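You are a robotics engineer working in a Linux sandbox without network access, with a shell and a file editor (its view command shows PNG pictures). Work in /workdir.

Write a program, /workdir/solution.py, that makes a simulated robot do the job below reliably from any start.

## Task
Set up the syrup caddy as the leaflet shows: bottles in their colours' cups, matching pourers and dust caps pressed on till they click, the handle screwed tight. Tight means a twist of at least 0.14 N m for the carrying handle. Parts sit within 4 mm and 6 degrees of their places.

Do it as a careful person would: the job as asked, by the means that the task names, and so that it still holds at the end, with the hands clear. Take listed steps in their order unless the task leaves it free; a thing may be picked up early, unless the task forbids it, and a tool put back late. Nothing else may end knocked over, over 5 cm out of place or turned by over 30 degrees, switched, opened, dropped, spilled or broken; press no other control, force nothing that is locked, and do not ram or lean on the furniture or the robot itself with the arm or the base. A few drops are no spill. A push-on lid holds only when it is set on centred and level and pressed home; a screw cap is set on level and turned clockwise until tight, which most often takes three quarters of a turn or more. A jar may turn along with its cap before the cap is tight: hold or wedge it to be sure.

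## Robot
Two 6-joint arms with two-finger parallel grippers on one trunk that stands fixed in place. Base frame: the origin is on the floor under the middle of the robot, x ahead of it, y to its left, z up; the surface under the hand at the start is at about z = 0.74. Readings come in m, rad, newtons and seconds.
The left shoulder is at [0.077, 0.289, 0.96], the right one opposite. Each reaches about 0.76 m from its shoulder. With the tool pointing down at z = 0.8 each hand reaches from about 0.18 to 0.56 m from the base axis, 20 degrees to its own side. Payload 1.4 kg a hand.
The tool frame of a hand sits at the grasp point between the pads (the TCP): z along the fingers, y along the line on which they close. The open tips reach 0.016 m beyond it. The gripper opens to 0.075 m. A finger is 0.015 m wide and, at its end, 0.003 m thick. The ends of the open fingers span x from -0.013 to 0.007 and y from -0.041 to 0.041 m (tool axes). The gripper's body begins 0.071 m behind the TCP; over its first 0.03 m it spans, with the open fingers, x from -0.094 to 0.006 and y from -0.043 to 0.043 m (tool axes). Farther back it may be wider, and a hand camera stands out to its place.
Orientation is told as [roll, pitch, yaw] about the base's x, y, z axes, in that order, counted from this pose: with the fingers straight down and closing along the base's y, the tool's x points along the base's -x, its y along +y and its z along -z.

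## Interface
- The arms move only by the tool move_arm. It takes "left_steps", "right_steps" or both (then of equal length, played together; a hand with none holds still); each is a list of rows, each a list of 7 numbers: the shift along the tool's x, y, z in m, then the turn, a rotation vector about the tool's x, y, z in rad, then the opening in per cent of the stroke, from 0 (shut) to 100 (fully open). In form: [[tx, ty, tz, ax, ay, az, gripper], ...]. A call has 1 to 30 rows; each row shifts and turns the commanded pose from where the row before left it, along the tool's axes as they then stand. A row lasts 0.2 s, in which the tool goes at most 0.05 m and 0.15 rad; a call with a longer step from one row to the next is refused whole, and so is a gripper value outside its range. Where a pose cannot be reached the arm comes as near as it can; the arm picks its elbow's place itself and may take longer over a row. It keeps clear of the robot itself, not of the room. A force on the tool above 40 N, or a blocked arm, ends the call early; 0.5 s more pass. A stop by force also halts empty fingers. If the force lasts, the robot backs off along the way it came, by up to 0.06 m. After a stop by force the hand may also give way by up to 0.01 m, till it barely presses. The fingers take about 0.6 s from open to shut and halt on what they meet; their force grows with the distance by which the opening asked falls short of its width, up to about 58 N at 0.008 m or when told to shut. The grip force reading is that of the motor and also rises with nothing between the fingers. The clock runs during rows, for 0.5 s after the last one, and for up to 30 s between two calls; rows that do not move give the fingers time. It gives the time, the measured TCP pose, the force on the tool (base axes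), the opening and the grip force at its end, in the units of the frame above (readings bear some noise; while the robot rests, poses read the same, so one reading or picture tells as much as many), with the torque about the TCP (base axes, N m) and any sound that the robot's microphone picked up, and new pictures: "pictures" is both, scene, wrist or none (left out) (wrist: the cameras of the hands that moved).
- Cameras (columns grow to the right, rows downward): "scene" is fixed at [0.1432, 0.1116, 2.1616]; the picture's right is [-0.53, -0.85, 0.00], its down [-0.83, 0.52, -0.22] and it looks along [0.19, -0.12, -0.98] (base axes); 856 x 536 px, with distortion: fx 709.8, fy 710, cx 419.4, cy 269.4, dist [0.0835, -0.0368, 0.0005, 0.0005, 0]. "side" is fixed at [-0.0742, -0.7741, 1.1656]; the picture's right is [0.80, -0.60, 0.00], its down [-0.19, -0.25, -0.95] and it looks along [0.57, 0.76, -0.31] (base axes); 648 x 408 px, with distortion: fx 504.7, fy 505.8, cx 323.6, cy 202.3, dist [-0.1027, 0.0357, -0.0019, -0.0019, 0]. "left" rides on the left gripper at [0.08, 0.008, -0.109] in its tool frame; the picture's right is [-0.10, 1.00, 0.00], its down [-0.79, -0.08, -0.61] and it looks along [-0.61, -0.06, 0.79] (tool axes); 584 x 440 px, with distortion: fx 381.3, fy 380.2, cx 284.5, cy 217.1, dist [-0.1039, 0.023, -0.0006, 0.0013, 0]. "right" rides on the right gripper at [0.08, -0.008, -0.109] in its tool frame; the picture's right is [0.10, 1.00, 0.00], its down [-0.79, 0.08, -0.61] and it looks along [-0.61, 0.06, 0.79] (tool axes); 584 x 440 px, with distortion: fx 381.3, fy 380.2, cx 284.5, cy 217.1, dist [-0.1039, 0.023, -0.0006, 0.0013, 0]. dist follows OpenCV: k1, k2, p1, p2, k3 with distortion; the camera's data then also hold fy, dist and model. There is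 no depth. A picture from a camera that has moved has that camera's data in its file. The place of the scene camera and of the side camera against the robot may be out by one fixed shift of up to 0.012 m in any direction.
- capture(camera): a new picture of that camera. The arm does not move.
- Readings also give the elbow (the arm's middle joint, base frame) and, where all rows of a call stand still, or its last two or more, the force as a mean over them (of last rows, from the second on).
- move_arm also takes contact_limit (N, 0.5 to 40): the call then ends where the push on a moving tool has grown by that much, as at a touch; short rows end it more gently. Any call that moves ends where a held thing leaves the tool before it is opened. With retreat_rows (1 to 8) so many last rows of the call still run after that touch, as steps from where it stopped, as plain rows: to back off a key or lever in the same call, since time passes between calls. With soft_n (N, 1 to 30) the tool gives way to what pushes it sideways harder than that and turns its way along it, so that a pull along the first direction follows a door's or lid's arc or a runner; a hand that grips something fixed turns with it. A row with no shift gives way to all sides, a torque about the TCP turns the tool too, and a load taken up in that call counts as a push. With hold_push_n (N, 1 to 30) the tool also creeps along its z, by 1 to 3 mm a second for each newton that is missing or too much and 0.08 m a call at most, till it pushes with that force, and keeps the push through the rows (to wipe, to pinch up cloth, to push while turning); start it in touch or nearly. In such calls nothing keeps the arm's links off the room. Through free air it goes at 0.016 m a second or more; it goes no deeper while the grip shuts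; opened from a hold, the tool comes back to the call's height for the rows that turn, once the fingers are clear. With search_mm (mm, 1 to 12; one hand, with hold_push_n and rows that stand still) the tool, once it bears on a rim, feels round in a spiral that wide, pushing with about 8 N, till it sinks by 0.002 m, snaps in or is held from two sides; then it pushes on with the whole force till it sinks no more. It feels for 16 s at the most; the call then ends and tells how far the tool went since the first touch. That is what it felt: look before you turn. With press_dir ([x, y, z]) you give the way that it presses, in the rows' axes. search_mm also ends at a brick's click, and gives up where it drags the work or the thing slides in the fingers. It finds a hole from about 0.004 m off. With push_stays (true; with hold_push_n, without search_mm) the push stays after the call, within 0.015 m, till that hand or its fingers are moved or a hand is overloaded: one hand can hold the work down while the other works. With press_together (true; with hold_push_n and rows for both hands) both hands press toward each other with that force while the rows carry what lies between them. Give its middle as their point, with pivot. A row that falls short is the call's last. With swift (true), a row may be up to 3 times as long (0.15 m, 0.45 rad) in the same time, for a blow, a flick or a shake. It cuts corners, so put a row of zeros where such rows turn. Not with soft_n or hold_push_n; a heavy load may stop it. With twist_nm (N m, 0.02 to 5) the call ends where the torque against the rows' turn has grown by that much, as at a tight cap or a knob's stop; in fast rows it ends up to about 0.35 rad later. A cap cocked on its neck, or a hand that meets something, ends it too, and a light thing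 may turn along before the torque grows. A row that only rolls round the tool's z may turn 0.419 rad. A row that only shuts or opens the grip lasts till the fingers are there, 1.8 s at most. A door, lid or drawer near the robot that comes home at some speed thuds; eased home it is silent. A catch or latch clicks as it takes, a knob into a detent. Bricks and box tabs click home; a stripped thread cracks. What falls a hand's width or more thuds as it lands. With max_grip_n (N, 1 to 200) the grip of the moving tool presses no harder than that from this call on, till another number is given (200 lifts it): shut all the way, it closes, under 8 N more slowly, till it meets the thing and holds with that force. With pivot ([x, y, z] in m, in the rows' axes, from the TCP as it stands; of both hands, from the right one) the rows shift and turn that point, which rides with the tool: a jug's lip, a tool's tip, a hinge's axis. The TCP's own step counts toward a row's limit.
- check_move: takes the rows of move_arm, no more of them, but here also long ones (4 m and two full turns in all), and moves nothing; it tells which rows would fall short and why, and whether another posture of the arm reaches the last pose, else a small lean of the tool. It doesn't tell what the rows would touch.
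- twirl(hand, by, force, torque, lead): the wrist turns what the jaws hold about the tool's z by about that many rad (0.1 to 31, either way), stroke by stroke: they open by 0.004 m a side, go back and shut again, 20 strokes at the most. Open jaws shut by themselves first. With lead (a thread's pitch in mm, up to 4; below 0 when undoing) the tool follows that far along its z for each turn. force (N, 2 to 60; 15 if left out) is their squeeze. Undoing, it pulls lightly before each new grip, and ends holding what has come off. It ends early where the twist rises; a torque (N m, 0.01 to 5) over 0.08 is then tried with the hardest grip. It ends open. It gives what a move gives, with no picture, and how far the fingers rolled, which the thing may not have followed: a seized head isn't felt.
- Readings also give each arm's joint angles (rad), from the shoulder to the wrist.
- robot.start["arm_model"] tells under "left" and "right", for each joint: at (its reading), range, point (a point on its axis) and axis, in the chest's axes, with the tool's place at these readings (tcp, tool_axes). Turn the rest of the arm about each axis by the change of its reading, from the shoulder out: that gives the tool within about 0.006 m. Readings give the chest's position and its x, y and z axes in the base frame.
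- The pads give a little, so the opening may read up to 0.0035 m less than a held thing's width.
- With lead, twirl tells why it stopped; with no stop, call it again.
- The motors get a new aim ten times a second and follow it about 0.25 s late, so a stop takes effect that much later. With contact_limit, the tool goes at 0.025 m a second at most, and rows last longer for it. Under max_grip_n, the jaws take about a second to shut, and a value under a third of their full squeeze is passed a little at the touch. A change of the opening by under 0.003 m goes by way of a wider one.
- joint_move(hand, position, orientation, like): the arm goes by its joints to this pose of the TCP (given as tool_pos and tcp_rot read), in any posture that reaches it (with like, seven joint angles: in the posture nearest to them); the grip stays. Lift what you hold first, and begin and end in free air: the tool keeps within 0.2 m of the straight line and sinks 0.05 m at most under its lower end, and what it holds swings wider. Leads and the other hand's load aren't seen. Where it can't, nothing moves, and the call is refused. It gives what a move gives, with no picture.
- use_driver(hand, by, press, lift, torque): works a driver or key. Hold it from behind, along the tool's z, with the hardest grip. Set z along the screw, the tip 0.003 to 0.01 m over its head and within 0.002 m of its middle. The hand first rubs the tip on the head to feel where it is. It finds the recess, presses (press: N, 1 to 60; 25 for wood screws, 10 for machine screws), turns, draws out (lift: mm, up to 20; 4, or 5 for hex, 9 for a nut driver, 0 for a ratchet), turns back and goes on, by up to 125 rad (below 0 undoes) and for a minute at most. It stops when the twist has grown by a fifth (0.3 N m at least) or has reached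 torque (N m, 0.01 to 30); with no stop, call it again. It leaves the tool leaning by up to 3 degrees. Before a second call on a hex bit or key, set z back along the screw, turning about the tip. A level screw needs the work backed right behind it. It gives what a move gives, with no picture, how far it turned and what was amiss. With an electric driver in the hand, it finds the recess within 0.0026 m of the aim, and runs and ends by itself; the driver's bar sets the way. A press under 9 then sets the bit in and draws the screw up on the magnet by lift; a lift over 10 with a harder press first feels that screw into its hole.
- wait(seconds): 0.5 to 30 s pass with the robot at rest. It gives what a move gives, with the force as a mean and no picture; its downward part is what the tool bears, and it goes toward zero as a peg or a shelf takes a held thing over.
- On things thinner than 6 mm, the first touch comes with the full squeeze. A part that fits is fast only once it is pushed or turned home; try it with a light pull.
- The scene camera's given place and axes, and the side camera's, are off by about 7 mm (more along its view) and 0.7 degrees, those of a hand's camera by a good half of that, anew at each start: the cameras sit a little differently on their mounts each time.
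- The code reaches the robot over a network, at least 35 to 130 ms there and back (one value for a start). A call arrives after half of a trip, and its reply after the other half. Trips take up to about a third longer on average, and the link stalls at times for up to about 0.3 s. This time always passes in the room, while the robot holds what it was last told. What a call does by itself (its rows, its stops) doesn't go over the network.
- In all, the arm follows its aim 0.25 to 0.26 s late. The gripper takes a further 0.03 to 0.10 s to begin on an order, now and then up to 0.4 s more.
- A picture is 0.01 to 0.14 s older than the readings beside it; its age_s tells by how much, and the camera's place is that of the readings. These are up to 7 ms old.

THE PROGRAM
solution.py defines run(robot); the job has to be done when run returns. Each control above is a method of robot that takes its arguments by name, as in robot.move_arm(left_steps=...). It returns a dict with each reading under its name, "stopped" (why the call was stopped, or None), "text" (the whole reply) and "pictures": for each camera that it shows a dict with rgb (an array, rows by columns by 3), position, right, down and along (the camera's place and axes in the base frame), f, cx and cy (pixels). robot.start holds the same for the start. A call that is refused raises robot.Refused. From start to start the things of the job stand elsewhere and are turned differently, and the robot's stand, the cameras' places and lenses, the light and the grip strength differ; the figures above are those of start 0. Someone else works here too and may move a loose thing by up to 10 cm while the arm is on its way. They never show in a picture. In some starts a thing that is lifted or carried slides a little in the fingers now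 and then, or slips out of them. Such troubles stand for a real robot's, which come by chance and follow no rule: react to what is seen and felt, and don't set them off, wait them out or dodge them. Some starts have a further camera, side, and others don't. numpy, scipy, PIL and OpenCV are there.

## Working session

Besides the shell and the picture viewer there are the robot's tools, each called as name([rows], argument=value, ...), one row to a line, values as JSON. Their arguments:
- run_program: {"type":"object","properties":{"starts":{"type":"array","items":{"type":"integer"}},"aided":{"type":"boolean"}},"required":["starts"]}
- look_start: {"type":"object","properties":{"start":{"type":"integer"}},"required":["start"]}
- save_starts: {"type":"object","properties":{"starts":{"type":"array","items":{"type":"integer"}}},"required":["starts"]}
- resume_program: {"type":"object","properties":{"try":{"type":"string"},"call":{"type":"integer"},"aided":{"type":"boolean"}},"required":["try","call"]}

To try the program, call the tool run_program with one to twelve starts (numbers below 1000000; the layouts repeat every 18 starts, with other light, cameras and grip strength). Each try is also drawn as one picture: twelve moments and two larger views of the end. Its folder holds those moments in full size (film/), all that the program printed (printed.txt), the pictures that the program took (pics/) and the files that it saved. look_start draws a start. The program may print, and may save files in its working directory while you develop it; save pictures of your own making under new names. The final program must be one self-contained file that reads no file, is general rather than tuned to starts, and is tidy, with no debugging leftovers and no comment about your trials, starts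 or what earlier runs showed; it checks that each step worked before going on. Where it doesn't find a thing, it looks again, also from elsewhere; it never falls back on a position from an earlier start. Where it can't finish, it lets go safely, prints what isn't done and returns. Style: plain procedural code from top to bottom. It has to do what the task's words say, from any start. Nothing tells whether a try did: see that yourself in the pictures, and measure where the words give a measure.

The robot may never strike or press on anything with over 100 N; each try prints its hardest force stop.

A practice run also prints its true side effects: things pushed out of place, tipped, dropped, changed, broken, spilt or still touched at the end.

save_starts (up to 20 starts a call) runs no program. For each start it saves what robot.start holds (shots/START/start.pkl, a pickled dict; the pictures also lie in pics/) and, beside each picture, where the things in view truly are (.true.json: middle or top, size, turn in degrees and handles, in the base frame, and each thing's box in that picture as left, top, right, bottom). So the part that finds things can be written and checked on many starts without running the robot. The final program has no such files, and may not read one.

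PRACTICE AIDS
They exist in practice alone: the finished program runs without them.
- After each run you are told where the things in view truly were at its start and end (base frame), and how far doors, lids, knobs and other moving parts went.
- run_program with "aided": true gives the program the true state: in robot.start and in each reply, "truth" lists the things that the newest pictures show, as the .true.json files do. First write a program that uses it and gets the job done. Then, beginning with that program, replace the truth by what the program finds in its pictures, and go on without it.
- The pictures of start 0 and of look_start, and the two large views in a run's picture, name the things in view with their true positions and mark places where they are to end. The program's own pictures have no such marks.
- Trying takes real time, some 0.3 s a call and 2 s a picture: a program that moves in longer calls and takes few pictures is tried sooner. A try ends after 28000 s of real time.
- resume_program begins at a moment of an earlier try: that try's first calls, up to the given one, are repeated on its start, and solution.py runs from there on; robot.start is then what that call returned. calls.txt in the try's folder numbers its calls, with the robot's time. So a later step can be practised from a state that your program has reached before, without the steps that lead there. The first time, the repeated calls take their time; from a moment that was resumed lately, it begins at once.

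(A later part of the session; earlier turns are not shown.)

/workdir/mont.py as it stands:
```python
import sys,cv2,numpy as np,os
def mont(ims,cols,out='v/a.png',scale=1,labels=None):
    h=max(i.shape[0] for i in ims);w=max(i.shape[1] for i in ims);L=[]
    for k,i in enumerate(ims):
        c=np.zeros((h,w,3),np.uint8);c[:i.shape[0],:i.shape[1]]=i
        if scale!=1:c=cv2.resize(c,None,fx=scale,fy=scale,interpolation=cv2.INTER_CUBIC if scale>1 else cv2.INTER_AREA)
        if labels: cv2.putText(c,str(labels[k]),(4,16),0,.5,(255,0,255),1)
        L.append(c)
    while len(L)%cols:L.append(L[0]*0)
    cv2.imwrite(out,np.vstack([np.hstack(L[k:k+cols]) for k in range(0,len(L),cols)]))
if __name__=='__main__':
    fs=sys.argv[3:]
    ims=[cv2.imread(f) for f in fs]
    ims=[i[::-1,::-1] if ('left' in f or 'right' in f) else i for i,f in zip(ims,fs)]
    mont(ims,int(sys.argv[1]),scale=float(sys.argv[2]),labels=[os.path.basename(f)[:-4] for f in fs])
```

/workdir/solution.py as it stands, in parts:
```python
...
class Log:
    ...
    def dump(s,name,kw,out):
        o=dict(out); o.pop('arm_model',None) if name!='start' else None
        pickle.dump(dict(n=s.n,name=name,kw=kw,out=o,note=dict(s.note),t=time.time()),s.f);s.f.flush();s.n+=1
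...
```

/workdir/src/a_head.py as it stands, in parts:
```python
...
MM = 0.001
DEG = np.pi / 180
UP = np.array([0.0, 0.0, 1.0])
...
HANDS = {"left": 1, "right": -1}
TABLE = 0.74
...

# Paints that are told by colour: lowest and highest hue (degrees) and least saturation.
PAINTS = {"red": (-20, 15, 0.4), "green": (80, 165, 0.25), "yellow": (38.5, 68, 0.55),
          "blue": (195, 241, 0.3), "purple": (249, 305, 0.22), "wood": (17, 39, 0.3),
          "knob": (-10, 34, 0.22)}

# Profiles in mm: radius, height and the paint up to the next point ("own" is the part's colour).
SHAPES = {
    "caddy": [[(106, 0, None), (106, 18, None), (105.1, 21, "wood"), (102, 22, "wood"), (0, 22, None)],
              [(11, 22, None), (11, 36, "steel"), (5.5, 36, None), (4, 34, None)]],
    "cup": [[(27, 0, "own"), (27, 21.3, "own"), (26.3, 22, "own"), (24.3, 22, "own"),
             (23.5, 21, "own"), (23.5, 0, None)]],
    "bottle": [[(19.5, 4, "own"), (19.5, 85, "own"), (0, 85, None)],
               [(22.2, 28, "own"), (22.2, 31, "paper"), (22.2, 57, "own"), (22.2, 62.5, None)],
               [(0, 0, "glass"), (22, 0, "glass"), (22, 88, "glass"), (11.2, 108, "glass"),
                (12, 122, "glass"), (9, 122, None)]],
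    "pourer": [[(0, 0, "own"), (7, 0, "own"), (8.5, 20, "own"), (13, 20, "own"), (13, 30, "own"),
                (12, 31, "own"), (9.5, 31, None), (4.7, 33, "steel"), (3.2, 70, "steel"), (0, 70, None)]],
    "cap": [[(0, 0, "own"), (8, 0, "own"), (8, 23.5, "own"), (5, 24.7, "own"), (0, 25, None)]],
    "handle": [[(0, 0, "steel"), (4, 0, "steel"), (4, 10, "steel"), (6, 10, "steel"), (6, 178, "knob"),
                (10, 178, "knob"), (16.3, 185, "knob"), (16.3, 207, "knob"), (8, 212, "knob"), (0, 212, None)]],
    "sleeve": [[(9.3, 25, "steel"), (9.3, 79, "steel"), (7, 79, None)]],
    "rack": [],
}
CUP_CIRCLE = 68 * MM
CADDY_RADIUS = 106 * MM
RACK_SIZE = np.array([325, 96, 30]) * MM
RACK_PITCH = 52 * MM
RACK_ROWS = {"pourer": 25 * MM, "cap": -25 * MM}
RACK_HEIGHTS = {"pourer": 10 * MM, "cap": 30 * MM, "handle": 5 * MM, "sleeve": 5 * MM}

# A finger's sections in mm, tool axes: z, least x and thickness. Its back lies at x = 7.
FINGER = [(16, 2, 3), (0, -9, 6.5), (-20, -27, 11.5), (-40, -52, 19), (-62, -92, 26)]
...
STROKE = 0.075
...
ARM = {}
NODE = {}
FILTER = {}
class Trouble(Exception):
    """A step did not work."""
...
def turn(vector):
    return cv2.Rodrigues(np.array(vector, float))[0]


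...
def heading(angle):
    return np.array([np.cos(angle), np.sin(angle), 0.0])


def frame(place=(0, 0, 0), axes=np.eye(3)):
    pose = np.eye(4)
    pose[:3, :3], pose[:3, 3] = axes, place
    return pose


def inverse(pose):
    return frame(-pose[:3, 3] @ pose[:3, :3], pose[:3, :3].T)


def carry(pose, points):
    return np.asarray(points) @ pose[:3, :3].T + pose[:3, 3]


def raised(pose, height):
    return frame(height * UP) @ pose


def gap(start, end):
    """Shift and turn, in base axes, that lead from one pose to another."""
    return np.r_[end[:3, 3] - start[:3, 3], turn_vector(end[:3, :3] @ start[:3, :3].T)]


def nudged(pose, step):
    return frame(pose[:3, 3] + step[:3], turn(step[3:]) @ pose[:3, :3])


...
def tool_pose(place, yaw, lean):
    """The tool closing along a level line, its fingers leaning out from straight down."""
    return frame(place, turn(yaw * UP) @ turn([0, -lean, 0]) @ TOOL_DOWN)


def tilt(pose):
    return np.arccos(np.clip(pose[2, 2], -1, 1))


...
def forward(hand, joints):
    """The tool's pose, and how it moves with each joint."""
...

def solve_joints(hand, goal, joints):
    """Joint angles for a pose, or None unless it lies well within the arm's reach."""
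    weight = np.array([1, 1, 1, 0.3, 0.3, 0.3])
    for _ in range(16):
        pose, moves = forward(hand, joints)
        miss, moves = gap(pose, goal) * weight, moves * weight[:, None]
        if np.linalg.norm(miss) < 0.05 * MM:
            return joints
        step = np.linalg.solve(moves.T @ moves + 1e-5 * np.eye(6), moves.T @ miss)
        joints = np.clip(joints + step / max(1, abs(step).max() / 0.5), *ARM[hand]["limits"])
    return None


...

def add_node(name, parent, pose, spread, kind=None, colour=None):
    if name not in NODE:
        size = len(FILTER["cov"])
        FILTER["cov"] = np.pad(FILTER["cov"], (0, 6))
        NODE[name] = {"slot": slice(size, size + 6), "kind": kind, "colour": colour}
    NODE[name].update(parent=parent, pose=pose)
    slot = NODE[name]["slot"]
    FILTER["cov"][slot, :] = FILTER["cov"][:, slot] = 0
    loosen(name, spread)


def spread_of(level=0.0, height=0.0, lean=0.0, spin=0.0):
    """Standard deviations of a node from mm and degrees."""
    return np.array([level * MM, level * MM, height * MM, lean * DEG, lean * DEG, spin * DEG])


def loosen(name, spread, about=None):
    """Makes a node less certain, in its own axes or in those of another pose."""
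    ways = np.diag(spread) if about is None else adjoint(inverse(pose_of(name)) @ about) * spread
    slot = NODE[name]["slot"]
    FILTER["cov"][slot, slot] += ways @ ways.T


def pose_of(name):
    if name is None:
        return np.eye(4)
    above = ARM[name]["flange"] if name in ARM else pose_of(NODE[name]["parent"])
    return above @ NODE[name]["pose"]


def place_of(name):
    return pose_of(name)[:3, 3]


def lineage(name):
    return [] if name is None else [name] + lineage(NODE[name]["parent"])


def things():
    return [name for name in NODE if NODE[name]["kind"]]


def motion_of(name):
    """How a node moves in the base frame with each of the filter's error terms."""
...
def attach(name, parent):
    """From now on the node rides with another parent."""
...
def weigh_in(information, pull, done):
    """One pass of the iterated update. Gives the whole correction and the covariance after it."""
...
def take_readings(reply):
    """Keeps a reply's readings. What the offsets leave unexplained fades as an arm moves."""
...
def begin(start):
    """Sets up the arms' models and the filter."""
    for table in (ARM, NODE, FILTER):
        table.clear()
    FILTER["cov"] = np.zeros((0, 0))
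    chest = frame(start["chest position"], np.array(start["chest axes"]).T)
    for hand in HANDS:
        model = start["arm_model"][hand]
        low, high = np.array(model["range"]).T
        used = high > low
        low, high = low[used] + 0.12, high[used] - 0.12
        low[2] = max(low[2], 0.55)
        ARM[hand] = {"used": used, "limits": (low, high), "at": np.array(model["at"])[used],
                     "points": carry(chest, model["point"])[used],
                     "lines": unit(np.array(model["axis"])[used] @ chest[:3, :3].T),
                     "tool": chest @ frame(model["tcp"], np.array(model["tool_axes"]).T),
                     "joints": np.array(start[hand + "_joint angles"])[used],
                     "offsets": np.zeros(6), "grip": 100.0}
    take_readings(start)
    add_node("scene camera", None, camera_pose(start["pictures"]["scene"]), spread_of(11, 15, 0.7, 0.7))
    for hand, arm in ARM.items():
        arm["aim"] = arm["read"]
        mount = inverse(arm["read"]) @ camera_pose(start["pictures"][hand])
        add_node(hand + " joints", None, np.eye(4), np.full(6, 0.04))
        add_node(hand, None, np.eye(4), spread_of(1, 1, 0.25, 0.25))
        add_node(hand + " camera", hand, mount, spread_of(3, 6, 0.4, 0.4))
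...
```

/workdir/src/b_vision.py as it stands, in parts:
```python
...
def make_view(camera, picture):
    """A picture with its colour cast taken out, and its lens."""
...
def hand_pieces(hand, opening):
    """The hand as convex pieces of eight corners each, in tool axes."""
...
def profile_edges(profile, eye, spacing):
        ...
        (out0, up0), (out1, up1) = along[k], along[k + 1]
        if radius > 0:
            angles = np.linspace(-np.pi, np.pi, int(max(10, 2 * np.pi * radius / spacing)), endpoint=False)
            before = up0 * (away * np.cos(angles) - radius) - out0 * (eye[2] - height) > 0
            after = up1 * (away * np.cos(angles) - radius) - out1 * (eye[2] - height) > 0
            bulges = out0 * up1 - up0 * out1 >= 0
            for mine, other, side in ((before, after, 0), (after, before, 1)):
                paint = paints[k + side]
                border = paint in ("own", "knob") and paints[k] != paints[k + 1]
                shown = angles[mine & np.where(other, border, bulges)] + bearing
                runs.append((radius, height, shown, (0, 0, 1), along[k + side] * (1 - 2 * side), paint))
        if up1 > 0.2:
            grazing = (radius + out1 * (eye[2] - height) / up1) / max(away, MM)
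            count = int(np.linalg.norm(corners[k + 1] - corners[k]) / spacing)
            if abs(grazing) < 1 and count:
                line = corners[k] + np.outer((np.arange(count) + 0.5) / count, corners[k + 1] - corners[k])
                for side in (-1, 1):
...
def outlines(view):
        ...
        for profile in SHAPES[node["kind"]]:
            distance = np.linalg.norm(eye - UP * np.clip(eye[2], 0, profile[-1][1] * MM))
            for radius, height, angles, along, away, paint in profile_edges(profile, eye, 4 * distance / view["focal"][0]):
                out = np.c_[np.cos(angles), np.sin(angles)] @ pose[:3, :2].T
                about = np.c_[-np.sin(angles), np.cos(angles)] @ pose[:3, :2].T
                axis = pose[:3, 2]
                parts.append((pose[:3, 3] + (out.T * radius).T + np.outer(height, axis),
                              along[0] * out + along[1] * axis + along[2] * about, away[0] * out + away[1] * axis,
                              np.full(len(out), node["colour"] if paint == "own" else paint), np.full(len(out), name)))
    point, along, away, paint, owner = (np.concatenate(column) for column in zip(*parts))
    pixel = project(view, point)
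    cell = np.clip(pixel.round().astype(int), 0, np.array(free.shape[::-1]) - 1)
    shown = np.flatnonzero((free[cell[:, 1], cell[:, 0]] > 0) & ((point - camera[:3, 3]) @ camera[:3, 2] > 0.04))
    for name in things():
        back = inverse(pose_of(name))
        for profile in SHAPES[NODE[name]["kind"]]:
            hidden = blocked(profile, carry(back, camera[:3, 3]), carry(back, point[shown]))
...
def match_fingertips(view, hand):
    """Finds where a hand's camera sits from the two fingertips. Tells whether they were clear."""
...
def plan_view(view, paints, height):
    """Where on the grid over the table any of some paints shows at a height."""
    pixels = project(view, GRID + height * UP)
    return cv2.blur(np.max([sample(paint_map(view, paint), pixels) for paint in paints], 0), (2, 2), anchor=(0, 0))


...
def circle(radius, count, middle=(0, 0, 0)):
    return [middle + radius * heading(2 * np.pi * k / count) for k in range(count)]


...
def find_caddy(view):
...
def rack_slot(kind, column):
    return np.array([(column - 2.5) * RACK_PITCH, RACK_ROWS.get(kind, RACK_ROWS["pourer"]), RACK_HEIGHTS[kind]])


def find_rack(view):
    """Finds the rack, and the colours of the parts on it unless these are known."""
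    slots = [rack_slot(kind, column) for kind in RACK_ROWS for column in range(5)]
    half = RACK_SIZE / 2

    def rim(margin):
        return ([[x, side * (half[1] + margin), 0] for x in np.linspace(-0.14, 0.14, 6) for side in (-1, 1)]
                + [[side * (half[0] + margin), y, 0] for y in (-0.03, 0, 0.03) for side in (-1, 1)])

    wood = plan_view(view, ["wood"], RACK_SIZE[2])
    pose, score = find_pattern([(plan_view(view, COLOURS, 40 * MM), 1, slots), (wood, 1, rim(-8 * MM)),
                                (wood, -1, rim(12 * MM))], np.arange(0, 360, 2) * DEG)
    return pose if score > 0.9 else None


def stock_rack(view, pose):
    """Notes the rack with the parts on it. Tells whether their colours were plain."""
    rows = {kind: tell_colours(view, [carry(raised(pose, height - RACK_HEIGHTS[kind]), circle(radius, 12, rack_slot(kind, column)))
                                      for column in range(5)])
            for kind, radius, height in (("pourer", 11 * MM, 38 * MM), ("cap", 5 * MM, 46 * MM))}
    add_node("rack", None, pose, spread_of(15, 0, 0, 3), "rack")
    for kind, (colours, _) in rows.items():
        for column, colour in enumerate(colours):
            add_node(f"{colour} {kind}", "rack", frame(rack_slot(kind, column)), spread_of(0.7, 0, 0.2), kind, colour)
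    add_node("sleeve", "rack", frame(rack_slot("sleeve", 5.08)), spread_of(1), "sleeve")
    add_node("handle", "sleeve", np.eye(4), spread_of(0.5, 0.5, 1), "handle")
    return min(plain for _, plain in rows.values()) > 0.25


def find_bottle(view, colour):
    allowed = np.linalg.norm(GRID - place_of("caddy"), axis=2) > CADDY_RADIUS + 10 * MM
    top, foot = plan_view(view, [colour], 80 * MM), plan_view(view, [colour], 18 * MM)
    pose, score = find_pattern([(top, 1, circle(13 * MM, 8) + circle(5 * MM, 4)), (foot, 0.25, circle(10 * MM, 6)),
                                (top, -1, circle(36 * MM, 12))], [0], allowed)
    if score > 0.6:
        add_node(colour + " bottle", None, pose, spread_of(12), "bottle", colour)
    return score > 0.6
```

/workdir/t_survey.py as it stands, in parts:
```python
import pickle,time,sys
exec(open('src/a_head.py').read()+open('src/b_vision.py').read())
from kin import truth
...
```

```bash
cd /workdir && df -h . | tail -1 && python3 - <<'E'
import re
s=open('src/a_head.py').read()
a=s.index('# Paints that are told');b=s.index('CUP_CIRCLE =')
s=s[:a]+'''# Paints that are told by colour: lowest and highest hue (degrees) and least saturation.
PAINTS = {"red": (-20, 15, 0.4), "green": (75, 165, 0.25), "yellow": (36.5, 68, 0.55),
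          "blue": (195, 244, 0.3), "purple": (252, 318, 0.22),
          "red syrup": (-22, 17, 0.24), "green syrup": (70, 170, 0.13), "yellow syrup": (35, 68, 0.3),
          "blue syrup": (195, 244, 0.2), "purple syrup": (252, 325, 0.13),
          "wood": (17, 38, 0.3), "knob": (-10, 34, 0.18)}

# Profiles in mm: radius, height and the paint up to the next point ("own" is the part's colour).
SHAPES = {
    "caddy": [[(106, 0, None), (106, 18, None), (104.7, 20.9, "wood"), (102, 22, "wood"), (0, 22, None)],
              [(11.7, 22, None), (11.7, 35.6, "steel"), (5.9, 35.6, None), (4, 34, None)]],
    "cup": [[(27.1, 0, "own"), (27.2, 21.2, "own"), (26.9, 21.6, "own"), (24.4, 21.6, "own"),
             (23.2, 19.6, "own"), (23.2, 0, None)]],
    "bottle": [[(19, 3.6, "own syrup"), (19.7, 83.1, "own syrup"), (0, 83.1, None)],
               [(22.3, 29.1, "own"), (22.3, 32.8, "paper"), (22.3, 59.1, "own"), (22.3, 65.2, None)],
               [(0, 0, "glass"), (22, 0, "glass"), (22, 88, "glass"), (11.2, 108, "glass"),
                (12, 122, "glass"), (9, 122, None)]],
    "pourer": [[(0, 0, "own"), (7, 0, "own"), (8.5, 19.8, "own"), (12.5, 19.8, "own"), (12.6, 30.4, "own"),
                (12.2, 31.2, "own"), (8.9, 31.4, None), (4.7, 33, "steel"), (2.85, 69.5, "steel"), (0, 70, None)]],
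    "cap": [[(0, 0, "own"), (7.9, 0, "own"), (7.7, 22.4, "own"), (5, 24.7, "own"), (0, 25, None)]],
    "handle": [[(0, 0, "steel"), (4, 0, "steel"), (4, 10, "steel"), (5.9, 10, "steel"), (5.9, 178.5, "knob"),
                (9.9, 178.5, "knob"), (16.5, 185, "knob"), (16.5, 207, "knob"), (8, 211.8, "knob"), (0, 212, None)]],
    "sleeve": [[(9.4, 25, "steel"), (9.4, 79, "steel"), (7.5, 79, None)]],
    "rack": [],
}
# The room that each part takes up, as cylinders in mm: radius, foot and top.
SOLIDS = {"caddy": [(106, 0, 22), (12, 22, 36)], "cup": [(27.3, 0, 22)],
          "bottle": [(22.3, 0, 95), (18, 95, 105), (12.5, 105, 122)],
          "pourer": [(9, 0, 20), (12.6, 20, 32), (4.7, 32, 70)], "cap": [(8, 0, 25)],
          "handle": [(6, 0, 178), (17, 178, 212)], "sleeve": [(9.4, 25, 79)], "rack": []}
'''+s[b:]
open('src/a_head.py','w').write(s)
s=open('src/b_vision.py').read()
s=s.replace('''border = paint in ("own", "knob") and''','''border = paint in ("own", "own syrup", "knob") and''')
s=s.replace('''np.full(len(out), node["colour"] if paint == "own" else paint)''','''np.full(len(out), paint.replace("own", node["colour"]))''')
s=s.replace('rack_slot("sleeve", 5.08)','rack_slot("sleeve", 5.09)')
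s=s.replace('plan_view(view, [colour], 80 * MM), plan_view(view, [colour], 18 * MM)','plan_view(view, [colour + " syrup"], 80 * MM), plan_view(view, [colour + " syrup"], 18 * MM)')
s=s.replace('"""Finds the rack, and the colours of the parts on it unless these are known."""','"""The pose of the rack, or None."""')
open('src/b_vision.py','w').write(s)
s=open('src/a_head.py').read().replace('kind=None, colour=None','kind=None, colour=""')
open('src/a_head.py','w').write(s)
E
cat > src/c_motion.py <<'E'


# ---------------------------------------------------------------- room to move

def held_by(hand):
    return [name for name in things() if hand in lineage(name)]


def hull(hand, opening):
    """Points all over a hand, in tool axes."""
    points = []
    for piece in hand_pieces(hand, opening):
        block = piece.reshape(2, 2, 2, 3)
        for axis in range(3):
            near, far = np.moveaxis(block, axis, 0)
            block = np.linspace(near, far, 2 + int(abs(far - near).max() / (12 * MM)), axis=axis)
        points.append(block.reshape(-1, 3))
    return np.vstack(points)


def skin(name):
    """Points all over a part, in its own frame."""
    return np.vstack([circle(radius, 12, height * UP) for radius, foot, top in SOLIDS[NODE[name]["kind"]]
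                      for height in np.linspace(foot, top, 2 + int((top - foot) / 15))]) * MM


def obstacles(spared=()):
    """The things that no hand holds, each with the inverse of its pose."""
    return [(NODE[name]["kind"], inverse(pose_of(name))) for name in things()
            if name not in spared and lineage(name)[-1] not in ARM]


def clearance(points, around):
    """How near some points come to the table or to any obstacle."""
    least = points[:, 2].min() - TABLE
    points = points[points[:, 2] < max(TABLE + 0.28, points[:, 2].min() + MM)]
    for kind, back in around:
        local = carry(back, points)
        if kind == "rack":
            outside = abs(local - UP * RACK_SIZE[2] / 2) - RACK_SIZE / 2
            least = min(least, (np.linalg.norm(np.maximum(outside, 0), axis=1) + np.minimum(outside.max(1), 0)).min())
        away = np.hypot(local[:, 0], local[:, 1])
        for radius, foot, top in SOLIDS[kind]:
            if away.min() - radius * MM < least:
                out, over = away - radius * MM, abs(local[:, 2] - (foot + top) * MM / 2) - (top - foot) * MM / 2
                least = min(least, np.where((out > 0) & (over > 0), np.hypot(out, over), np.maximum(out, over)).min())
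    return least


def bearing_of(hand, place):
    away = place - ARM[hand]["points"][0]
    return np.arctan2(away[1], away[0])


def reachable(hand, pose):
    return solve_joints(hand, pose, ARM[hand]["joints"]) is not None


def drawn_in(hand, pose):
    """The pose, moved toward the shoulder as far as the arm's reach asks for."""
    for _ in range(25):
        if reachable(hand, pose):
            break
        pose = frame(-10 * MM * heading(bearing_of(hand, pose[:3, 3]))) @ pose
    return pose


def between(start, end, step):
    """Poses along the straight way, at most a step apart. A turn counts with a lever of 0.3 m."""
    way = gap(start, end)
    count = int(max(np.linalg.norm(way[:3]), 0.3 * np.linalg.norm(way[3:])) / step) + 1
    return [nudged(start, way * (k + 1) / count) for k in range(count)]


def plan_way(hand, goal):
    """Poses that lead to a goal past everything, with what the hand holds, and no higher than need be."""
    start, around = pose_of(hand), obstacles()
    points = np.vstack([hull(hand, max(ARM[hand]["opening"], ARM[hand]["grip"]))]
                       + [carry(inverse(start) @ pose_of(name), skin(name)) for name in held_by(hand)])
    ends = [(pose[:3, 3], clearance(carry(pose, points), around)) for pose in (start, goal)]
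    best = (-np.inf, None)
    for height in [None] + list(np.arange(max(start[2, 3], goal[2, 3]), TABLE + 0.46, 20 * MM)):
        way = [goal] if height is None else [drawn_in(hand, raised(pose, height - pose[2, 3])) for pose in (start, goal)] + [goal]
        spare = np.inf
        for pose in (pose for pair in zip([start] + way, way) for pose in between(*pair, 15 * MM)):
            wanted = min([18 * MM] + [room - 2 * MM + 0.1 * np.linalg.norm(pose[:3, 3] - end) for end, room in ends])
            spare = min(spare, clearance(carry(pose, points), around) - wanted)
            if spare <= best[0] + MM or not reachable(hand, pose):
                break
        else:
            best = (spare, way)
            if spare >= 0:
                break
    note("way", hand, round(best[0] * 1e3, 1), None if best[1] is None else [p[:3, 3].round(3) for p in best[1]])  # dbg
    if best[0] < -10 * MM:
        raise Trouble("there is no free way")
    return best[1]


# ---------------------------------------------------------------- moving

def command(robot, hand, aims, step=10 * MM, **options):
    """Leads the commanded pose through some poses, a step to a row. Gives the replies' text."""
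    arm, rows, text = ARM[hand], [], ""
    for aim in aims + [aims[-1]]:
        for pose in between(arm["aim"], aim, step):
            row = gap(arm["aim"], pose).reshape(2, 3) @ arm["aim"][:3, :3]
            rows.append(row.ravel().tolist() + [100 * arm["grip"] / STROKE])
            arm["aim"] = nudged(arm["aim"], gap(arm["aim"], pose))
    for first in range(0, len(rows), 30):
        reply = robot.move_arm(**{hand + "_steps": rows[first:first + 30]}, **options)
        take_readings(reply)
        text += reply["text"]
        if reply["stopped"]:
            arm["aim"] = arm["read"]
            raise Trouble(f"the {hand} arm stopped: {reply['stopped']}")
    return text


def move(robot, hand, poses, step=10 * MM):
    """Moves the tool through some poses, allowing for the joints' offsets."""
    arm, aims = ARM[hand], []
    for pose in poses:
        joints = solve_joints(hand, pose, arm["joints"])
        if joints is None:
            raise Trouble(f"out of the {hand} arm's reach")
        aims.append(forward(hand, joints - arm["offsets"])[0])
    return command(robot, hand, aims, step)


def travel(robot, hand, goal):
    move(robot, hand, plan_way(hand, goal), 25 * MM if held_by(hand) else 40 * MM)


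def shift(robot, hand, way, about=None):
    """Moves the commanded pose by a shift and by a turn about some point."""
    pivot = frame(ARM[hand]["aim"][:3, 3] + (0 if about is None else about - place_of(hand)))
    return command(robot, hand, [nudged(pivot, way) @ inverse(pivot) @ ARM[hand]["aim"]], 5 * MM)


def settle(robot, hand, goal, point, tolerance):
    """Corrects what friction leaves over, till a point of the tool is where the goal has it."""
    for _ in range(7):
        miss = gap(pose_of(hand) @ frame(point), goal @ frame(point))
        if np.linalg.norm(miss * [1, 1, 0.5, 0.03, 0.03, 0.01]) < tolerance:
            break
        if np.linalg.norm(miss[:3]) > 15 * MM:
            raise Trouble(f"something holds the {hand} hand off")
        shift(robot, hand, 0.8 * miss, carry(pose_of(hand), point))
    note("settled", _, (miss * 1e3).round(1))  # dbg


def set_grip(robot, hand, opening, force=200):
    ARM[hand]["grip"] = opening
    return command(robot, hand, [ARM[hand]["aim"]], max_grip_n=force)


def take_view(robot, camera):
    reply = robot.capture(camera=camera)
    if "left_tool_pos" in reply:  # dbg
        take_readings(reply)
    return make_view(camera, reply["pictures"][camera])


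def look(robot, camera):
    return match(take_view(robot, camera))


def park(robot, hand):
    travel(robot, hand, tool_pose([0.25, 0.42 * HANDS[hand], 1.03], 0, 20 * DEG))
E
sed -i 's/"grip": 100.0}/"grip": STROKE}/' src/a_head.py
cat > src/z_dev.py <<'E'


# ---------------------------------------------------------------- dev tail
import pickle as _pk, zlib as _zl, time as _tm, traceback as _tb, os as _os
np.set_printoptions(suppress=True, linewidth=220)
_D = {"n": 0, "truth": {}, "txt": None, "log": None, "pic": None}


def note(*a):
    if _D["txt"]:
        print(_D["n"], *a, file=_D["txt"], flush=True)


def _tname(n):
    return {'caddy': 'syrup caddy base'}.get(n, n.replace('bottle', 'syrup bottle').replace('cap', 'dust cap'))


def _state():
    return _zl.compress(_pk.dumps((ARM, NODE, FILTER)), 1)


def checkpoint(tag):
    note("CHECKPOINT", tag)
    open(f"cp_{_D['n']}.bin", "wb").write(_state())


def restore(path):
    for t, s in zip((ARM, NODE, FILTER), _pk.loads(_zl.decompress(open(path, "rb").read()))):
        t.clear(); t.update(s)
    _D["n"] = int(path.split("_")[-1][:-4])


def vs_truth(*names):
    out = []
    for n in names:
        t = _D["truth"].get(_tname(n))
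        if t and n in NODE:
            mid = {"caddy": 22, "bottle": 61, "pourer": 35, "cap": 12.4}[NODE[n]["kind"]]
            out.append(f"{n} true {(np.array(t['centre']) * 1e3).astype(int)} tilt {t['tilt']} est-true {((carry(pose_of(n), [0, 0, mid * MM]) - t['centre']) * 1e3).round(1)} est tilt {tilt(pose_of(n)) / DEG:.1f}")
    note("   TRUTH", " | ".join(out))


class _Log:
    def __init__(s, robot):
        s.r, s.start, s.Refused = robot, robot.start, robot.Refused
        _D["txt"], _D["log"] = open("notes.txt", "w"), open("log.pkl", "wb")
        _pk.dump(dict(n=0, name="start", out=robot.start), _D["log"])

    def __getattr__(s, name):
        fn = getattr(s.r, name)

        def g(**kw):
            out = fn(**kw)
            _D["n"] += 1
            o = dict(out)
            o["pictures"] = {c: {**p, "rgb": cv2.imencode(".png", p["rgb"])[1]} for c, p in out.get("pictures", {}).items()}
            if out.get("pictures"):
                _D["truth"] = {t["name"]: t for t in out.get("truth") or []}
            _pk.dump(dict(n=_D["n"], name=name, kw=kw, out=o, aim={h: ARM[h].get("aim") for h in ARM},
                          state=_state() if out.get("pictures") else None), _D["log"])
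            _D["log"].flush()
            extra = [l for l in out["text"].split("\n") if any(w in l.lower() for w in ("click", "thud", "crack", "sound", "heard", "stopped", "short"))]
            if extra or out.get("stopped"):
                note("   !!", out.get("stopped"), extra)
            return out
        return g


_match = match


def match(view, *a, **k):
    t = _tm.process_time()
    sup = _match(view, *a, **k)
    note("   look", view["camera"][:5], "%.1fs" % (_tm.process_time() - t), " ".join(f"{n[0] if ' ' in n else ''}{n.split()[-1][:3].capitalize()}{min(9, int(x * 10))}" for n, x in sorted(sup.items(), key=lambda p: p[0].split()[::-1])))
    return sup


_run = globals().get("run")


def run(robot):
    robot = _Log(robot)
    t = _tm.time()
    try:
        globals().get("experiment", _run)(robot)
    except Exception:
        note(_tb.format_exc())
        print(_tb.format_exc()[-700:])
    note("END real %.0f s cpu %.0f s" % (_tm.time() - t, _tm.process_time()))
E
cat > build.py <<'E'
import sys,glob,re
src=''.join(open(f).read() for f in sorted(glob.glob('/workdir/src/[a-y]_*.py')))
if sys.argv[1:]==['final']:
    src=''.join(l for l in src.splitlines(True) if not l.rstrip().endswith('# dbg'))
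else:
    src+=open('/workdir/src/z_dev.py').read()+''.join('\n\n'+open(f).read() for f in sys.argv[1:])
compile(src,'solution.py','exec');open('/workdir/solution.py','w').write(src);print(len(src.splitlines()),'lines')
E
python3 t_survey.py 2>&1 | head -18
```

```text
/dev/vda        252G  1.7G   80G   3% /
0 no caddy [1.16]
1 [True, True] [1.34, 1.46, 0.94, 1.17, 0.95, 1.08, 0.96] False 28 [[35, 34, 34, 32, 36], [23, 20, 24, 23, 21], [20, 23, 22, 25, 23]] 0.7 0.4
2 [True, True] [1.38, 1.42, 1.13, 1.1, 1.14, 1.1, 1.04] False 27 [[27, 28, 24, 28, 30], [27, 27, 27, 26, 27], [27, 26, 26, 26, 27]] 0.6 0.4
3 [True, True] [1.4, 1.55, 1.11, 1.11, 1.17, 1.11, 0.94] False 14 [[8, 6, 10, 6, 16], [14, 14, 14, 14, 14], [14, 14, 14, 15, 14]] 0.6 0.5
4 [True, True] [1.33, 1.39, 1.1, 1.16, 1.16, 1.15, 1.02] False 21 [[19, 12, 16, 13, 11], [22, 22, 22, 22, 22], [22, 22, 22, 22, 22]] 0.7 0.4
5 [True, True] [1.43, 1.4, 1.15, 1.09, 1.1, 1.08, 1.04] False 13 [[9, 13, 14, 13, 14], [13, 13, 13, 14, 13], [13, 13, 13, 13, 14]] 0.6 0.4
6 [True, True] [1.42, 1.44, 1.12, 1.13, 1.16, 1.09, 1.03] False 14 [[9, 12, 11, 11, 12], [18, 17, 17, 17, 17], [18, 18, 18, 18, 18]] 0.6 0.4
7 [False, True] [1.18, 1.48, 1.06, 1.09, 1.14, 1.13, 1.07] False 20 [[21, 20, 21, 20, 22], [19, 20, 20, 19, 19], [19, 19, 20, 19, 20]] 0.6 0.4
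8 [True, True] [1.43, 1.42, 1.1, 1.09, 1.12, 0.37, 1.02] False 28 [[26, 26, 27, -1, 27], [31, 32, 31, 31, 32], [32, 31, 32, 30, 31]] 0.6 0.4
9 [True, True] [1.45, 1.64, 1.13, 1.07, 1.11, 1.07, 1.03] False 13 [[4, 14, 7, 3, 1], [12, 11, 11, 12, 11], [11, 12, 12, 11, 12]] 0.6 0.4
10 [False, True] [1.44, 1.57, 1.1, 1.11, 1.2, 1.15, 0.98] False 25 [[23, 25, 22, 26, 24], [25, 25, 26, 25, 25], [26, 25, 25, 25, 26]] 0.5 0.4
11 [True, True] [1.33, 1.6, 1.13, 1.1, 1.02, 1.15, 0.91] False 6 [[5, 5, 6, 5, 6], [6, 7, 5, 6, 6], [7, 5, 6, 5, 6]] 0.5 0.4
12 [True, True] [1.32, 1.42, 1.11, 1.13, 1.13, 0.96, 0.93] False 4 [[5, 7, 2, 3, 1], [3, 2, 3, 4, 2], [2, 3, 3, 3, 2]] 0.5 0.4
13 [True, True] [1.41, 1.43, 1.1, 1.09, 1.11, 1.09, 1.04] False 18 [[19, 18, 19, 19, 19], [18, 18, 18, 18, 19], [19, 18, 19, 18, 18]] 0.6 0.4
14 [True, True] [1.41, 1.78, 1.07, 1.1, 1.11, 1.05, 1.02] False 13 [[3, 6, 12, 3, 13], [12, 12, 11, 11, 11], [11, 11, 11, 11, 12]] 0.6 0.4
15 [False, True] [1.39, 1.44, 0.53, 1.1, 1.1, 0.45, 1.05] False 21 [[-1, 21, 21, -1, 22], [21, 20, 20, 20, 20], [20, 20, 20, 20, 20]] 0.6 0.4
16 [True, True] [1.35, 1.51, 0.9, 1.1, 1.09, 1.08, 1.02] False 19 [[26, 21, 22, 24, 22], [17, 15, 19, 18, 16], [15, 18, 16, 19, 17]] 0.5 0.4
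17 [False, False] [1.41, 1.48, 0.75, 1.11, 0.66, 0.38, 0.97] False 11 [[13, 11, 12, -1, 12], [10, 10, 9, 10, 10], [10, 10, 10, 9, 10]] 0.6 0.5
```

```bash
cd /workdir && cat > src/d_skills.py <<'E'


# ---------------------------------------------------------------- taking and setting down

PAD = np.array([3, 0, 11]) * MM
# How each part is gripped: the pads' height on it, its width there and the opening around it (mm), the force (N).
GRIPS = {"cup": (11, 54, 75, 30), "bottle": (64, 44, 64, 200), "pourer": (39, 9, 32, 200),
         "cap": (14, 16, 34, 200), "handle": (188, 33, 58, 200)}
# Where each part sits on the one under it, and how far above that place they first touch (mm).
SEATS = {"bottle": (0, 22), "pourer": (102.2, 20), "cap": (47, 23), "handle": (25.6, 10)}


def grip_pose(name, pose, yaw, lean):
    return tool_pose(carry(pose, GRIPS[NODE[name]["kind"]][0] * MM * UP), yaw, lean) @ frame(-PAD)


def best_yaw(hand, name, pose, lean, rise, spared):
    """How good the best way is to hold a part at a pose with this lean, and its yaw."""
    points, around = hull(hand, GRIPS[NODE[name]["kind"]][2] * MM), obstacles(spared)
    best = (-np.inf, None)
    for swing in sorted(np.arange(-60, 61, 6) * DEG, key=abs):
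        yaw = bearing_of(hand, pose[:3, 3]) + swing
        tool, cost = grip_pose(name, pose, yaw, lean), 6 * MM * abs(swing)
        if best[0] >= 18 * MM - cost:
            break
        if reachable(hand, tool) and reachable(hand, raised(tool, rise)):
            room = min(clearance(carry(tool, points), around), 18 * MM)
            best = max(best, (room - cost, yaw), key=lambda pair: pair[0])
    return best


def choose_lean(hand, name, stops, spared):
    """The lean that suits all (pose, rise) stops of a part, its yaw at each, and how good that is."""
    best = (None, None, -np.inf)
    for lean in np.array([25, 20, 30, 35, 40, 45, 50]) * DEG:
        cost = 12 * MM * abs(lean - 25 * DEG)
        if best[2] < 18 * MM - cost:
            scores, yaws = zip(*[best_yaw(hand, name, pose, lean, rise, spared) for pose, rise in stops])
            best = max(best, (lean, yaws, min(scores) - cost), key=lambda choice: choice[2])
    note("lean", name, None if best[0] is None else (round(best[0] / DEG), (np.array(best[1]) / DEG).round(), round(best[2] * 1e3, 1)))  # dbg
    return best


def centre_in_fingers(hand, name):
    """Tells the filter that the part's axis runs midway between the pads."""
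    point = carry(pose_of(name), GRIPS[NODE[name]["kind"]][0] * MM * UP)
    across = pose_of(hand)[:3, 1]
    rates = np.r_[across, np.cross(point, across)] @ (motion_of(name) - motion_of(hand)) / (0.5 * MM)
    miss = across @ (place_of(hand) - point) / (0.5 * MM)
    FILTER["cov"] = weigh_in(np.outer(rates, rates), rates * miss, np.zeros(len(rates)))[1]


def seize(robot, hand, name, yaw, lean):
    """Goes to a part by sight and grips it."""
    height, width, opening, force = GRIPS[NODE[name]["kind"]]
    ARM[hand]["grip"] = opening * MM
    travel(robot, hand, drawn_in(hand, raised(grip_pose(name, pose_of(name), yaw, lean) @ frame(-50 * MM * UP), 30 * MM)))
    look(robot, hand)
    vs_truth(name)  # dbg
    move(robot, hand, [raised(grip_pose(name, pose_of(name), yaw, lean), h * MM) for h in (15, 2)])
    look(robot, hand)
    vs_truth(name)  # dbg
    settle(robot, hand, grip_pose(name, pose_of(name), yaw, lean), PAD, 1 * MM)
    set_grip(robot, hand, 0, force)
    note("gripped", name, ARM[hand]["opening"], (gap(grip_pose(name, pose_of(name), yaw, lean), pose_of(hand)) * 1e3).round(1))  # dbg
    if abs(ARM[hand]["opening"] - (width - 1.5) * MM) > 4 * MM:
        raise Trouble(f"the fingers missed the {name}")


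def take(robot, hand, name, yaw, lean, rise):
    seize(robot, hand, name, yaw, lean)
    attach(name, hand)
    move(robot, hand, [raised(pose_of(hand), rise)], 8 * MM)
    loosen(name, spread_of(1, 0.7, 2), pose_of(name) @ frame(GRIPS[NODE[name]["kind"]][0] * MM * UP))
    centre_in_fingers(hand, name)
    look(robot, hand)
    vs_truth(name)  # dbg


def holding_pose(hand, name, target, yaw):
    """The tool's pose that puts the held part at a target, with the fingers pointing along a yaw."""
    part, tool = pose_of(name), pose_of(hand)
    axes = turn(np.cross(part[:3, 2], target[:3, 2])) @ tool[:3, :3]
    axes = turn(target[:3, 2] * (yaw + np.pi / 2 - np.arctan2(axes[1, 1], axes[0, 1]))) @ axes
    return frame(target[:3, 3], axes) @ frame(-NODE[name]["pose"][:3, 3])


def give(hand, point, force):
    """How far the command must lie from the tool for a point of it to push with a force."""
    pose, moves = forward(hand, ARM[hand]["joints"])
    return moves @ (moves.T @ np.r_[force, np.cross(point - place_of(hand), force)] / JOINT_STIFFNESS)


def lower(robot, hand, name, seat, yaw, most):
    """Lowers the held part along a seat's axis till it bears with some force. Gives its height over the seat."""
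    arm, text, axis = ARM[hand], "", seat[:3, 2]
    free, push = arm["force"], 0
    for _ in range(40):
        before = carry(inverse(seat), place_of(name))[2]
        tip = frame(NODE[name]["pose"][:3, 3])
        miss = gap(pose_of(hand) @ tip, holding_pose(hand, name, seat @ frame(before * UP), yaw) @ tip)
        if push < 3:
            text += shift(robot, hand, 0.5 * miss - np.r_[3 * MM * axis, 0, 0, 0], place_of(name))
        else:
            text += shift(robot, hand, 0.3 * miss + give(hand, place_of(name), -3 * axis))
        push = (arm["force"] - free) @ axis
        note("  lower", (carry(inverse(seat), place_of(name)) * 1e3).round(1), "tilt %.1f" % (tilt(pose_of(name)) / DEG), "F", (arm["force"] - free).round(1), "lag", (gap(arm["read"], arm["aim"]) * 1e3).round(1), arm["opening"])  # dbg
        if push > most or "click" in text:
            break
    return "click" in text


def let_go(robot, hand, name, parent):
    arm = ARM[hand]
    command(robot, hand, [arm["read"]])
    attach(name, parent)
    set_grip(robot, hand, GRIPS[NODE[name]["kind"]][2] * MM)
    loosen(name, spread_of(1, 1, 1.5))
    move(robot, hand, [raised(pose_of(hand), 15 * MM), drawn_in(hand, raised(pose_of(hand) @ frame(-40 * MM * UP), 30 * MM))])


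def fit(robot, hand, name, under, most):
    kind = NODE[name]["kind"]
    height, depth = np.array(SEATS[kind]) * MM

    def seat():
        return pose_of(under) @ frame(height * UP)

    rise = 30 * MM
    lean, yaws, score = choose_lean(hand, name, [(pose_of(name), rise + 10 * MM), (seat(), depth + 25 * MM)], lineage(name) + lineage(under))
    take(robot, hand, name, yaws[0], lean, rise)
    travel(robot, hand, holding_pose(hand, name, raised(seat(), depth + 18 * MM), yaws[1]))
    look(robot, hand)
    vs_truth(name, under)  # dbg
    move(robot, hand, [holding_pose(hand, name, raised(seat(), depth + 5 * MM), yaws[1])])
    look(robot, hand)
    vs_truth(name, under)  # dbg
    settle(robot, hand, holding_pose(hand, name, raised(seat(), depth + 3 * MM), yaws[1]), NODE[name]["pose"][:3, 3], 0.7 * MM)
    lower(robot, hand, name, seat(), yaws[1], most)
    look(robot, hand)  # dbg
    vs_truth(name, under)  # dbg
    let_go(robot, hand, name, under)
    look(robot, hand)
    vs_truth(name, under)  # dbg
    note("RESULT", name, (gap(seat(), pose_of(name))[:3] * 1e3).round(1), round(tilt(pose_of(name)) / DEG, 1))  # dbg


def survey(robot):
    view = take_view(robot, "scene")
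    find_caddy(view)
    stock_rack(view, find_rack(view))
    for colour in COLOURS:
        find_bottle(view, colour)
    match(view)


def slide_caddy(robot, spot):
    hand = "right"
    way = spot - place_of("caddy")
    cup = max((colour + " cup" for colour in COLOURS), key=lambda name: place_of(name) @ way)
    lean, yaws, score = choose_lean(hand, cup, [(pose_of(cup), 20 * MM)], lineage(cup))
    seize(robot, hand, cup, yaws[0], lean)
    start = place_of(hand)
    way = spot - place_of("caddy")
    move(robot, hand, [frame(way) @ pose_of(hand)], 8 * MM)
    command(robot, hand, [ARM[hand]["read"]])
    NODE["caddy"]["pose"] = frame((place_of(hand) - start) * [1, 1, 0]) @ pose_of("caddy")
    loosen("caddy", spread_of(3, 0, 0, 4), pose_of(cup))
    set_grip(robot, hand, STROKE)
    move(robot, hand, [raised(pose_of(hand), 30 * MM), raised(pose_of(hand) @ frame(-30 * MM * UP), 60 * MM)])
    look(robot, hand)
    vs_truth("caddy")  # dbg
E
cat > exp3.py <<'E'
def experiment(robot):
    begin(robot.start)
    for hand in HANDS:
        note(match_fingertips(make_view(hand, robot.start["pictures"][hand]), hand))
        park(robot, hand)
    survey(robot)
    vs_truth("caddy")
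    for hand in HANDS:
        c = place_of("caddy")
        for swing, lean, back, up in ((15, 15, .13, .17), (-20, 25, .12, .15)):
            yaw = bearing_of(hand, c) + swing * DEG * HANDS[hand]
            travel(robot, hand, drawn_in(hand, tool_pose(c - back * heading(yaw) + up * UP, yaw, lean * DEG)))
            look(robot, hand); vs_truth("caddy")
        if hand == "left": park(robot, hand)
    slide_caddy(robot, np.array([.41, 0, TABLE]))
    park(robot, "right")
    for c in sorted(COLOURS, key=lambda c: np.linalg.norm(place_of(c + " bottle") - ARM["left"]["points"][0])):
        checkpoint(c + " bottle")
        fit(robot, "left", c + " bottle", c + " cup", 4)
    park(robot, "left")
    order = sorted(COLOURS, key=lambda c: -np.linalg.norm(place_of(c + " bottle") - ARM["right"]["points"][0]))
    for c in order[:2]:
        checkpoint(c + " pourer")
        fit(robot, "right", c + " pourer", c + " bottle", 28)
    for c in order[:2]:
        checkpoint(c + " cap")
        fit(robot, "right", c + " cap", c + " pourer", 22)
E
python3 build.py exp3.py
```

```text
1167 lines
```

run_program(starts=[0], aided=true)

```text
start 0: the program ran to its end; ended at 3 s after 1 calls; force stops 0; side effects: none; picture: runs/004_start0/film.png
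truly, at the start (base frame, m): syrup caddy base middle [0.588, 0.07, 0.762], turned -91.0 degrees; red syrup bottle middle [0.475, 0.231, 0.801], turned -84.0 degrees; green syrup bottle middle [0.622, 0.26, 0.801], turned -94.0 degrees; yellow syrup bottle middle [0.468, 0.339, 0.801], turned -102.0 degrees; blue syrup bottle middle [0.552, 0.223, 0.801], turned -91.0 degrees; purple syrup bottle middle [0.664, 0.351, 0.801], turned -118.0 degrees; red pourer middle [0.538, -0.252, 0.785], turned -78.0 degrees; red dust cap middle [0.511, -0.364, 0.782], turned -78.0 degrees; green pourer middle [0.56, -0.354, 0.785], turned -78.0 degrees; green dust cap middle [0.479, -0.211, 0.782], turned -78.0 degrees; yellow pourer middle [0.517, -0.15, 0.785], turned -78.0 degrees; yellow dust cap middle [0.5, -0.313, 0.782], turned -78.0 degrees; blue pourer middle [0.527, -0.201, 0.785], turned -78.0 degrees; blue dust cap middle [0.468, -0.16, 0.782], turned -78.0 degrees; purple pourer middle [0.549, -0.303, 0.785], turned -78.0 degrees; purple dust cap middle [0.489, -0.262, 0.782], turned -78.0 degrees
truly, at the end (base frame, m): syrup caddy base middle [0.588, 0.07, 0.762], turned -91.0 degrees; red syrup bottle middle [0.475, 0.231, 0.801], turned -84.0 degrees; green syrup bottle middle [0.622, 0.26, 0.801], turned -94.0 degrees; yellow syrup bottle middle [0.468, 0.339, 0.801], turned -102.0 degrees; blue syrup bottle middle [0.552, 0.223, 0.801], turned -91.0 degrees; purple syrup bottle middle [0.664, 0.351, 0.801], turned -118.0 degrees; red pourer middle [0.538, -0.252, 0.785], turned -78.0 degrees; red dust cap middle [0.511, -0.364, 0.782], turned -78.0 degrees; green pourer middle [0.56, -0.354, 0.785], turned -78.0 degrees; green dust cap middle [0.479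, -0.211, 0.782], turned -78.0 degrees; yellow pourer middle [0.517, -0.15, 0.785], turned -78.0 degrees; yellow dust cap middle [0.5, -0.313, 0.782], turned -78.0 degrees; blue pourer middle [0.527, -0.201, 0.785], turned -78.0 degrees; blue dust cap middle [0.468, -0.16, 0.782], turned -78.0 degrees; purple pourer middle [0.549, -0.303, 0.785], turned -78.0 degrees; purple dust cap middle [0.489, -0.262, 0.782], turned -78.0 degrees
, line 1134, in run
    globals().get("experiment", _run)(robot)
    ~~~~~~~~~~~~~~~~~~~~~~~~~~~~~~~~~^^^^^^^
  File "solution.py", line 1145, in experiment
    park(robot, hand)
    ~~~~^^^^^^^^^^^^^
  File "solution.py", line 876, in park
    travel(robot, hand, tool_pose([0.25, 0.42 * HANDS[hand], 1.03], 0, 20 * DEG))
    ~~~~~~^^^^^^^^^^^^^^^^^^^^^^^^^^^^^^^^^^^^^^^^^^^^^^^^^^^^^^^^^^^^^^^^^^^^^^^
  File "solution.py", line 838, in travel
    move(robot, hand, plan_way(hand, goal), 25 * MM if held_by(hand) else 40 * MM)
                      ~~~~~~~~^^^^^^^^^^^^
  File "solution.py", line 802, in plan_way
    raise Trouble("there is no free way")
<run_path>.Trouble: there is no free way
```

```bash
cd /workdir && cat runs/004_start0/notes.txt | head -5; cat > t4.py <<'E'
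exec(open('tools.py').read())
for i in range(18):
    s=pickle.load(open(f'shots/{i}/start.pkl','rb'));begin(s)
    if i==0: print(ARM['left']['limits'],s['arm_model']['left']['range'])
    print(i,[(ARM[h]['joints'].round(2),place_of(h).round(2)) for h in HANDS]) if i<6 else 0
for p in ([.25,.42,1.03],[.28,.42,1.03],[.30,.42,1.03],[.2,.5,1.03]): print(p,solve_joints('left',tool_pose(p,0,20*DEG),ARM['left']['joints']))
E
python3 t4.py
```

```text
0 True
0 way left 192.9 [array([0.25, 0.42, 1.03])]
1 True
1 way right -inf None
1 Traceback (most recent call last):
(array([-2.46309, -1.41589,  0.55   , -1.41589,  0.15491, -1.93949]), array([2.89942, 1.93949, 2.93433, 1.41589, 2.98669, 1.93949])) [[-2.58309, 3.01942], [-1.53589, 2.05949], [0.0, 0.0], [0.03491, 3.05433], [-1.53589, 1.53589], [0.03491, 3.10669], [-2.05949, 2.05949]]
0 [(array([0.57, 0.32, 1.51, 1.3 , 1.57, 0.56]), array([0.32, 0.11, 0.96])), (array([-0.69,  0.08,  1.56,  1.5 ,  1.58, -0.68]), array([ 0.24, -0.48,  1.03]))]
1 [(array([-0.44,  0.09,  1.66,  1.4 ,  1.58, -0.44]), array([0.28, 0.43, 1.  ])), (array([0.22, 0.16, 1.52, 1.45, 1.57, 0.22]), array([ 0.32, -0.23,  1.01]))]
2 [(array([0.77, 0.31, 1.43, 1.4 , 1.56, 0.77]), array([0.27, 0.05, 0.99])), (array([-0.69,  0.08,  1.56,  1.49,  1.58, -0.68]), array([ 0.24, -0.49,  1.02]))]
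3 [(array([0.58, 0.35, 1.48, 1.31, 1.57, 0.58]), array([0.32, 0.1 , 0.96])), (array([-0.68,  0.08,  1.56,  1.5 ,  1.58, -0.67]), array([ 0.24, -0.48,  1.03]))]
4 [(array([0.8 , 0.36, 1.45, 1.31, 1.57, 0.8 ]), array([0.27, 0.04, 0.96])), (array([-0.77,  0.08,  1.6 ,  1.46,  1.58, -0.77]), array([ 0.22, -0.5 ,  1.02]))]
5 [(array([-0.48,  0.1 ,  1.8 ,  1.25,  1.58, -0.47]), array([0.28, 0.44, 0.96])), (array([-0.69,  0.06,  1.82,  1.25,  1.58, -0.68]), array([ 0.24, -0.48,  0.96]))]
[0.25, 0.42, 1.03] [-0.60350214 -0.28667921  1.86135311  1.27570628  1.37559166 -0.57432609]
[0.28, 0.42, 1.03] [-0.531674   -0.19678608  1.79568934  1.23860992  1.39667347 -0.50447003]
[0.3, 0.42, 1.03] [-0.49190927 -0.13385319  1.74441035  1.22049481  1.40869501 -0.4660187 ]
[0.2, 0.5, 1.03] [-1.01494009 -0.17007639  1.76579801  1.35601496  1.27611223 -0.9862059 ]
```

```bash
cd /workdir && python3 - <<'E'
s=open('src/a_head.py').read()
s=s.replace('''def solve_joints(hand, goal, joints):
    """Joint angles for a pose, or None unless it lies well within the arm's reach."""
    weight = np.array([1, 1, 1, 0.3, 0.3, 0.3])
    for _ in range(16):
        pose, moves = forward(hand, joints)''','''def solve_joints(hand, goal):
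    """The joints' readings at a true pose, or None unless it lies well within the arm's reach."""
    joints, weight = ARM[hand]["joints"], np.array([1, 1, 1, 0.3, 0.3, 0.3])
    for _ in range(12):
        pose, moves = forward(hand, joints + ARM[hand]["offsets"])''')
s=s.replace("low[used] + 0.12, high[used] - 0.12","low[used] + 0.08, high[used] - 0.08")
open('src/a_head.py','w').write(s)
s=open('src/c_motion.py').read()
s=s.replace('solve_joints(hand, pose, ARM[hand]["joints"])','solve_joints(hand, pose)').replace('solve_joints(hand, pose, arm["joints"])','solve_joints(hand, pose)')
s=s.replace('''            if spare <= best[0] + MM or not reachable(hand, pose):''','''            leaving = len(between(start, pose, 45 * MM)) == 1
            if spare <= best[0] + MM or not (leaving or reachable(hand, pose)):''')
open('src/c_motion.py','w').write(s)
E
python3 build.py exp3.py
```

```text
1168 lines
```

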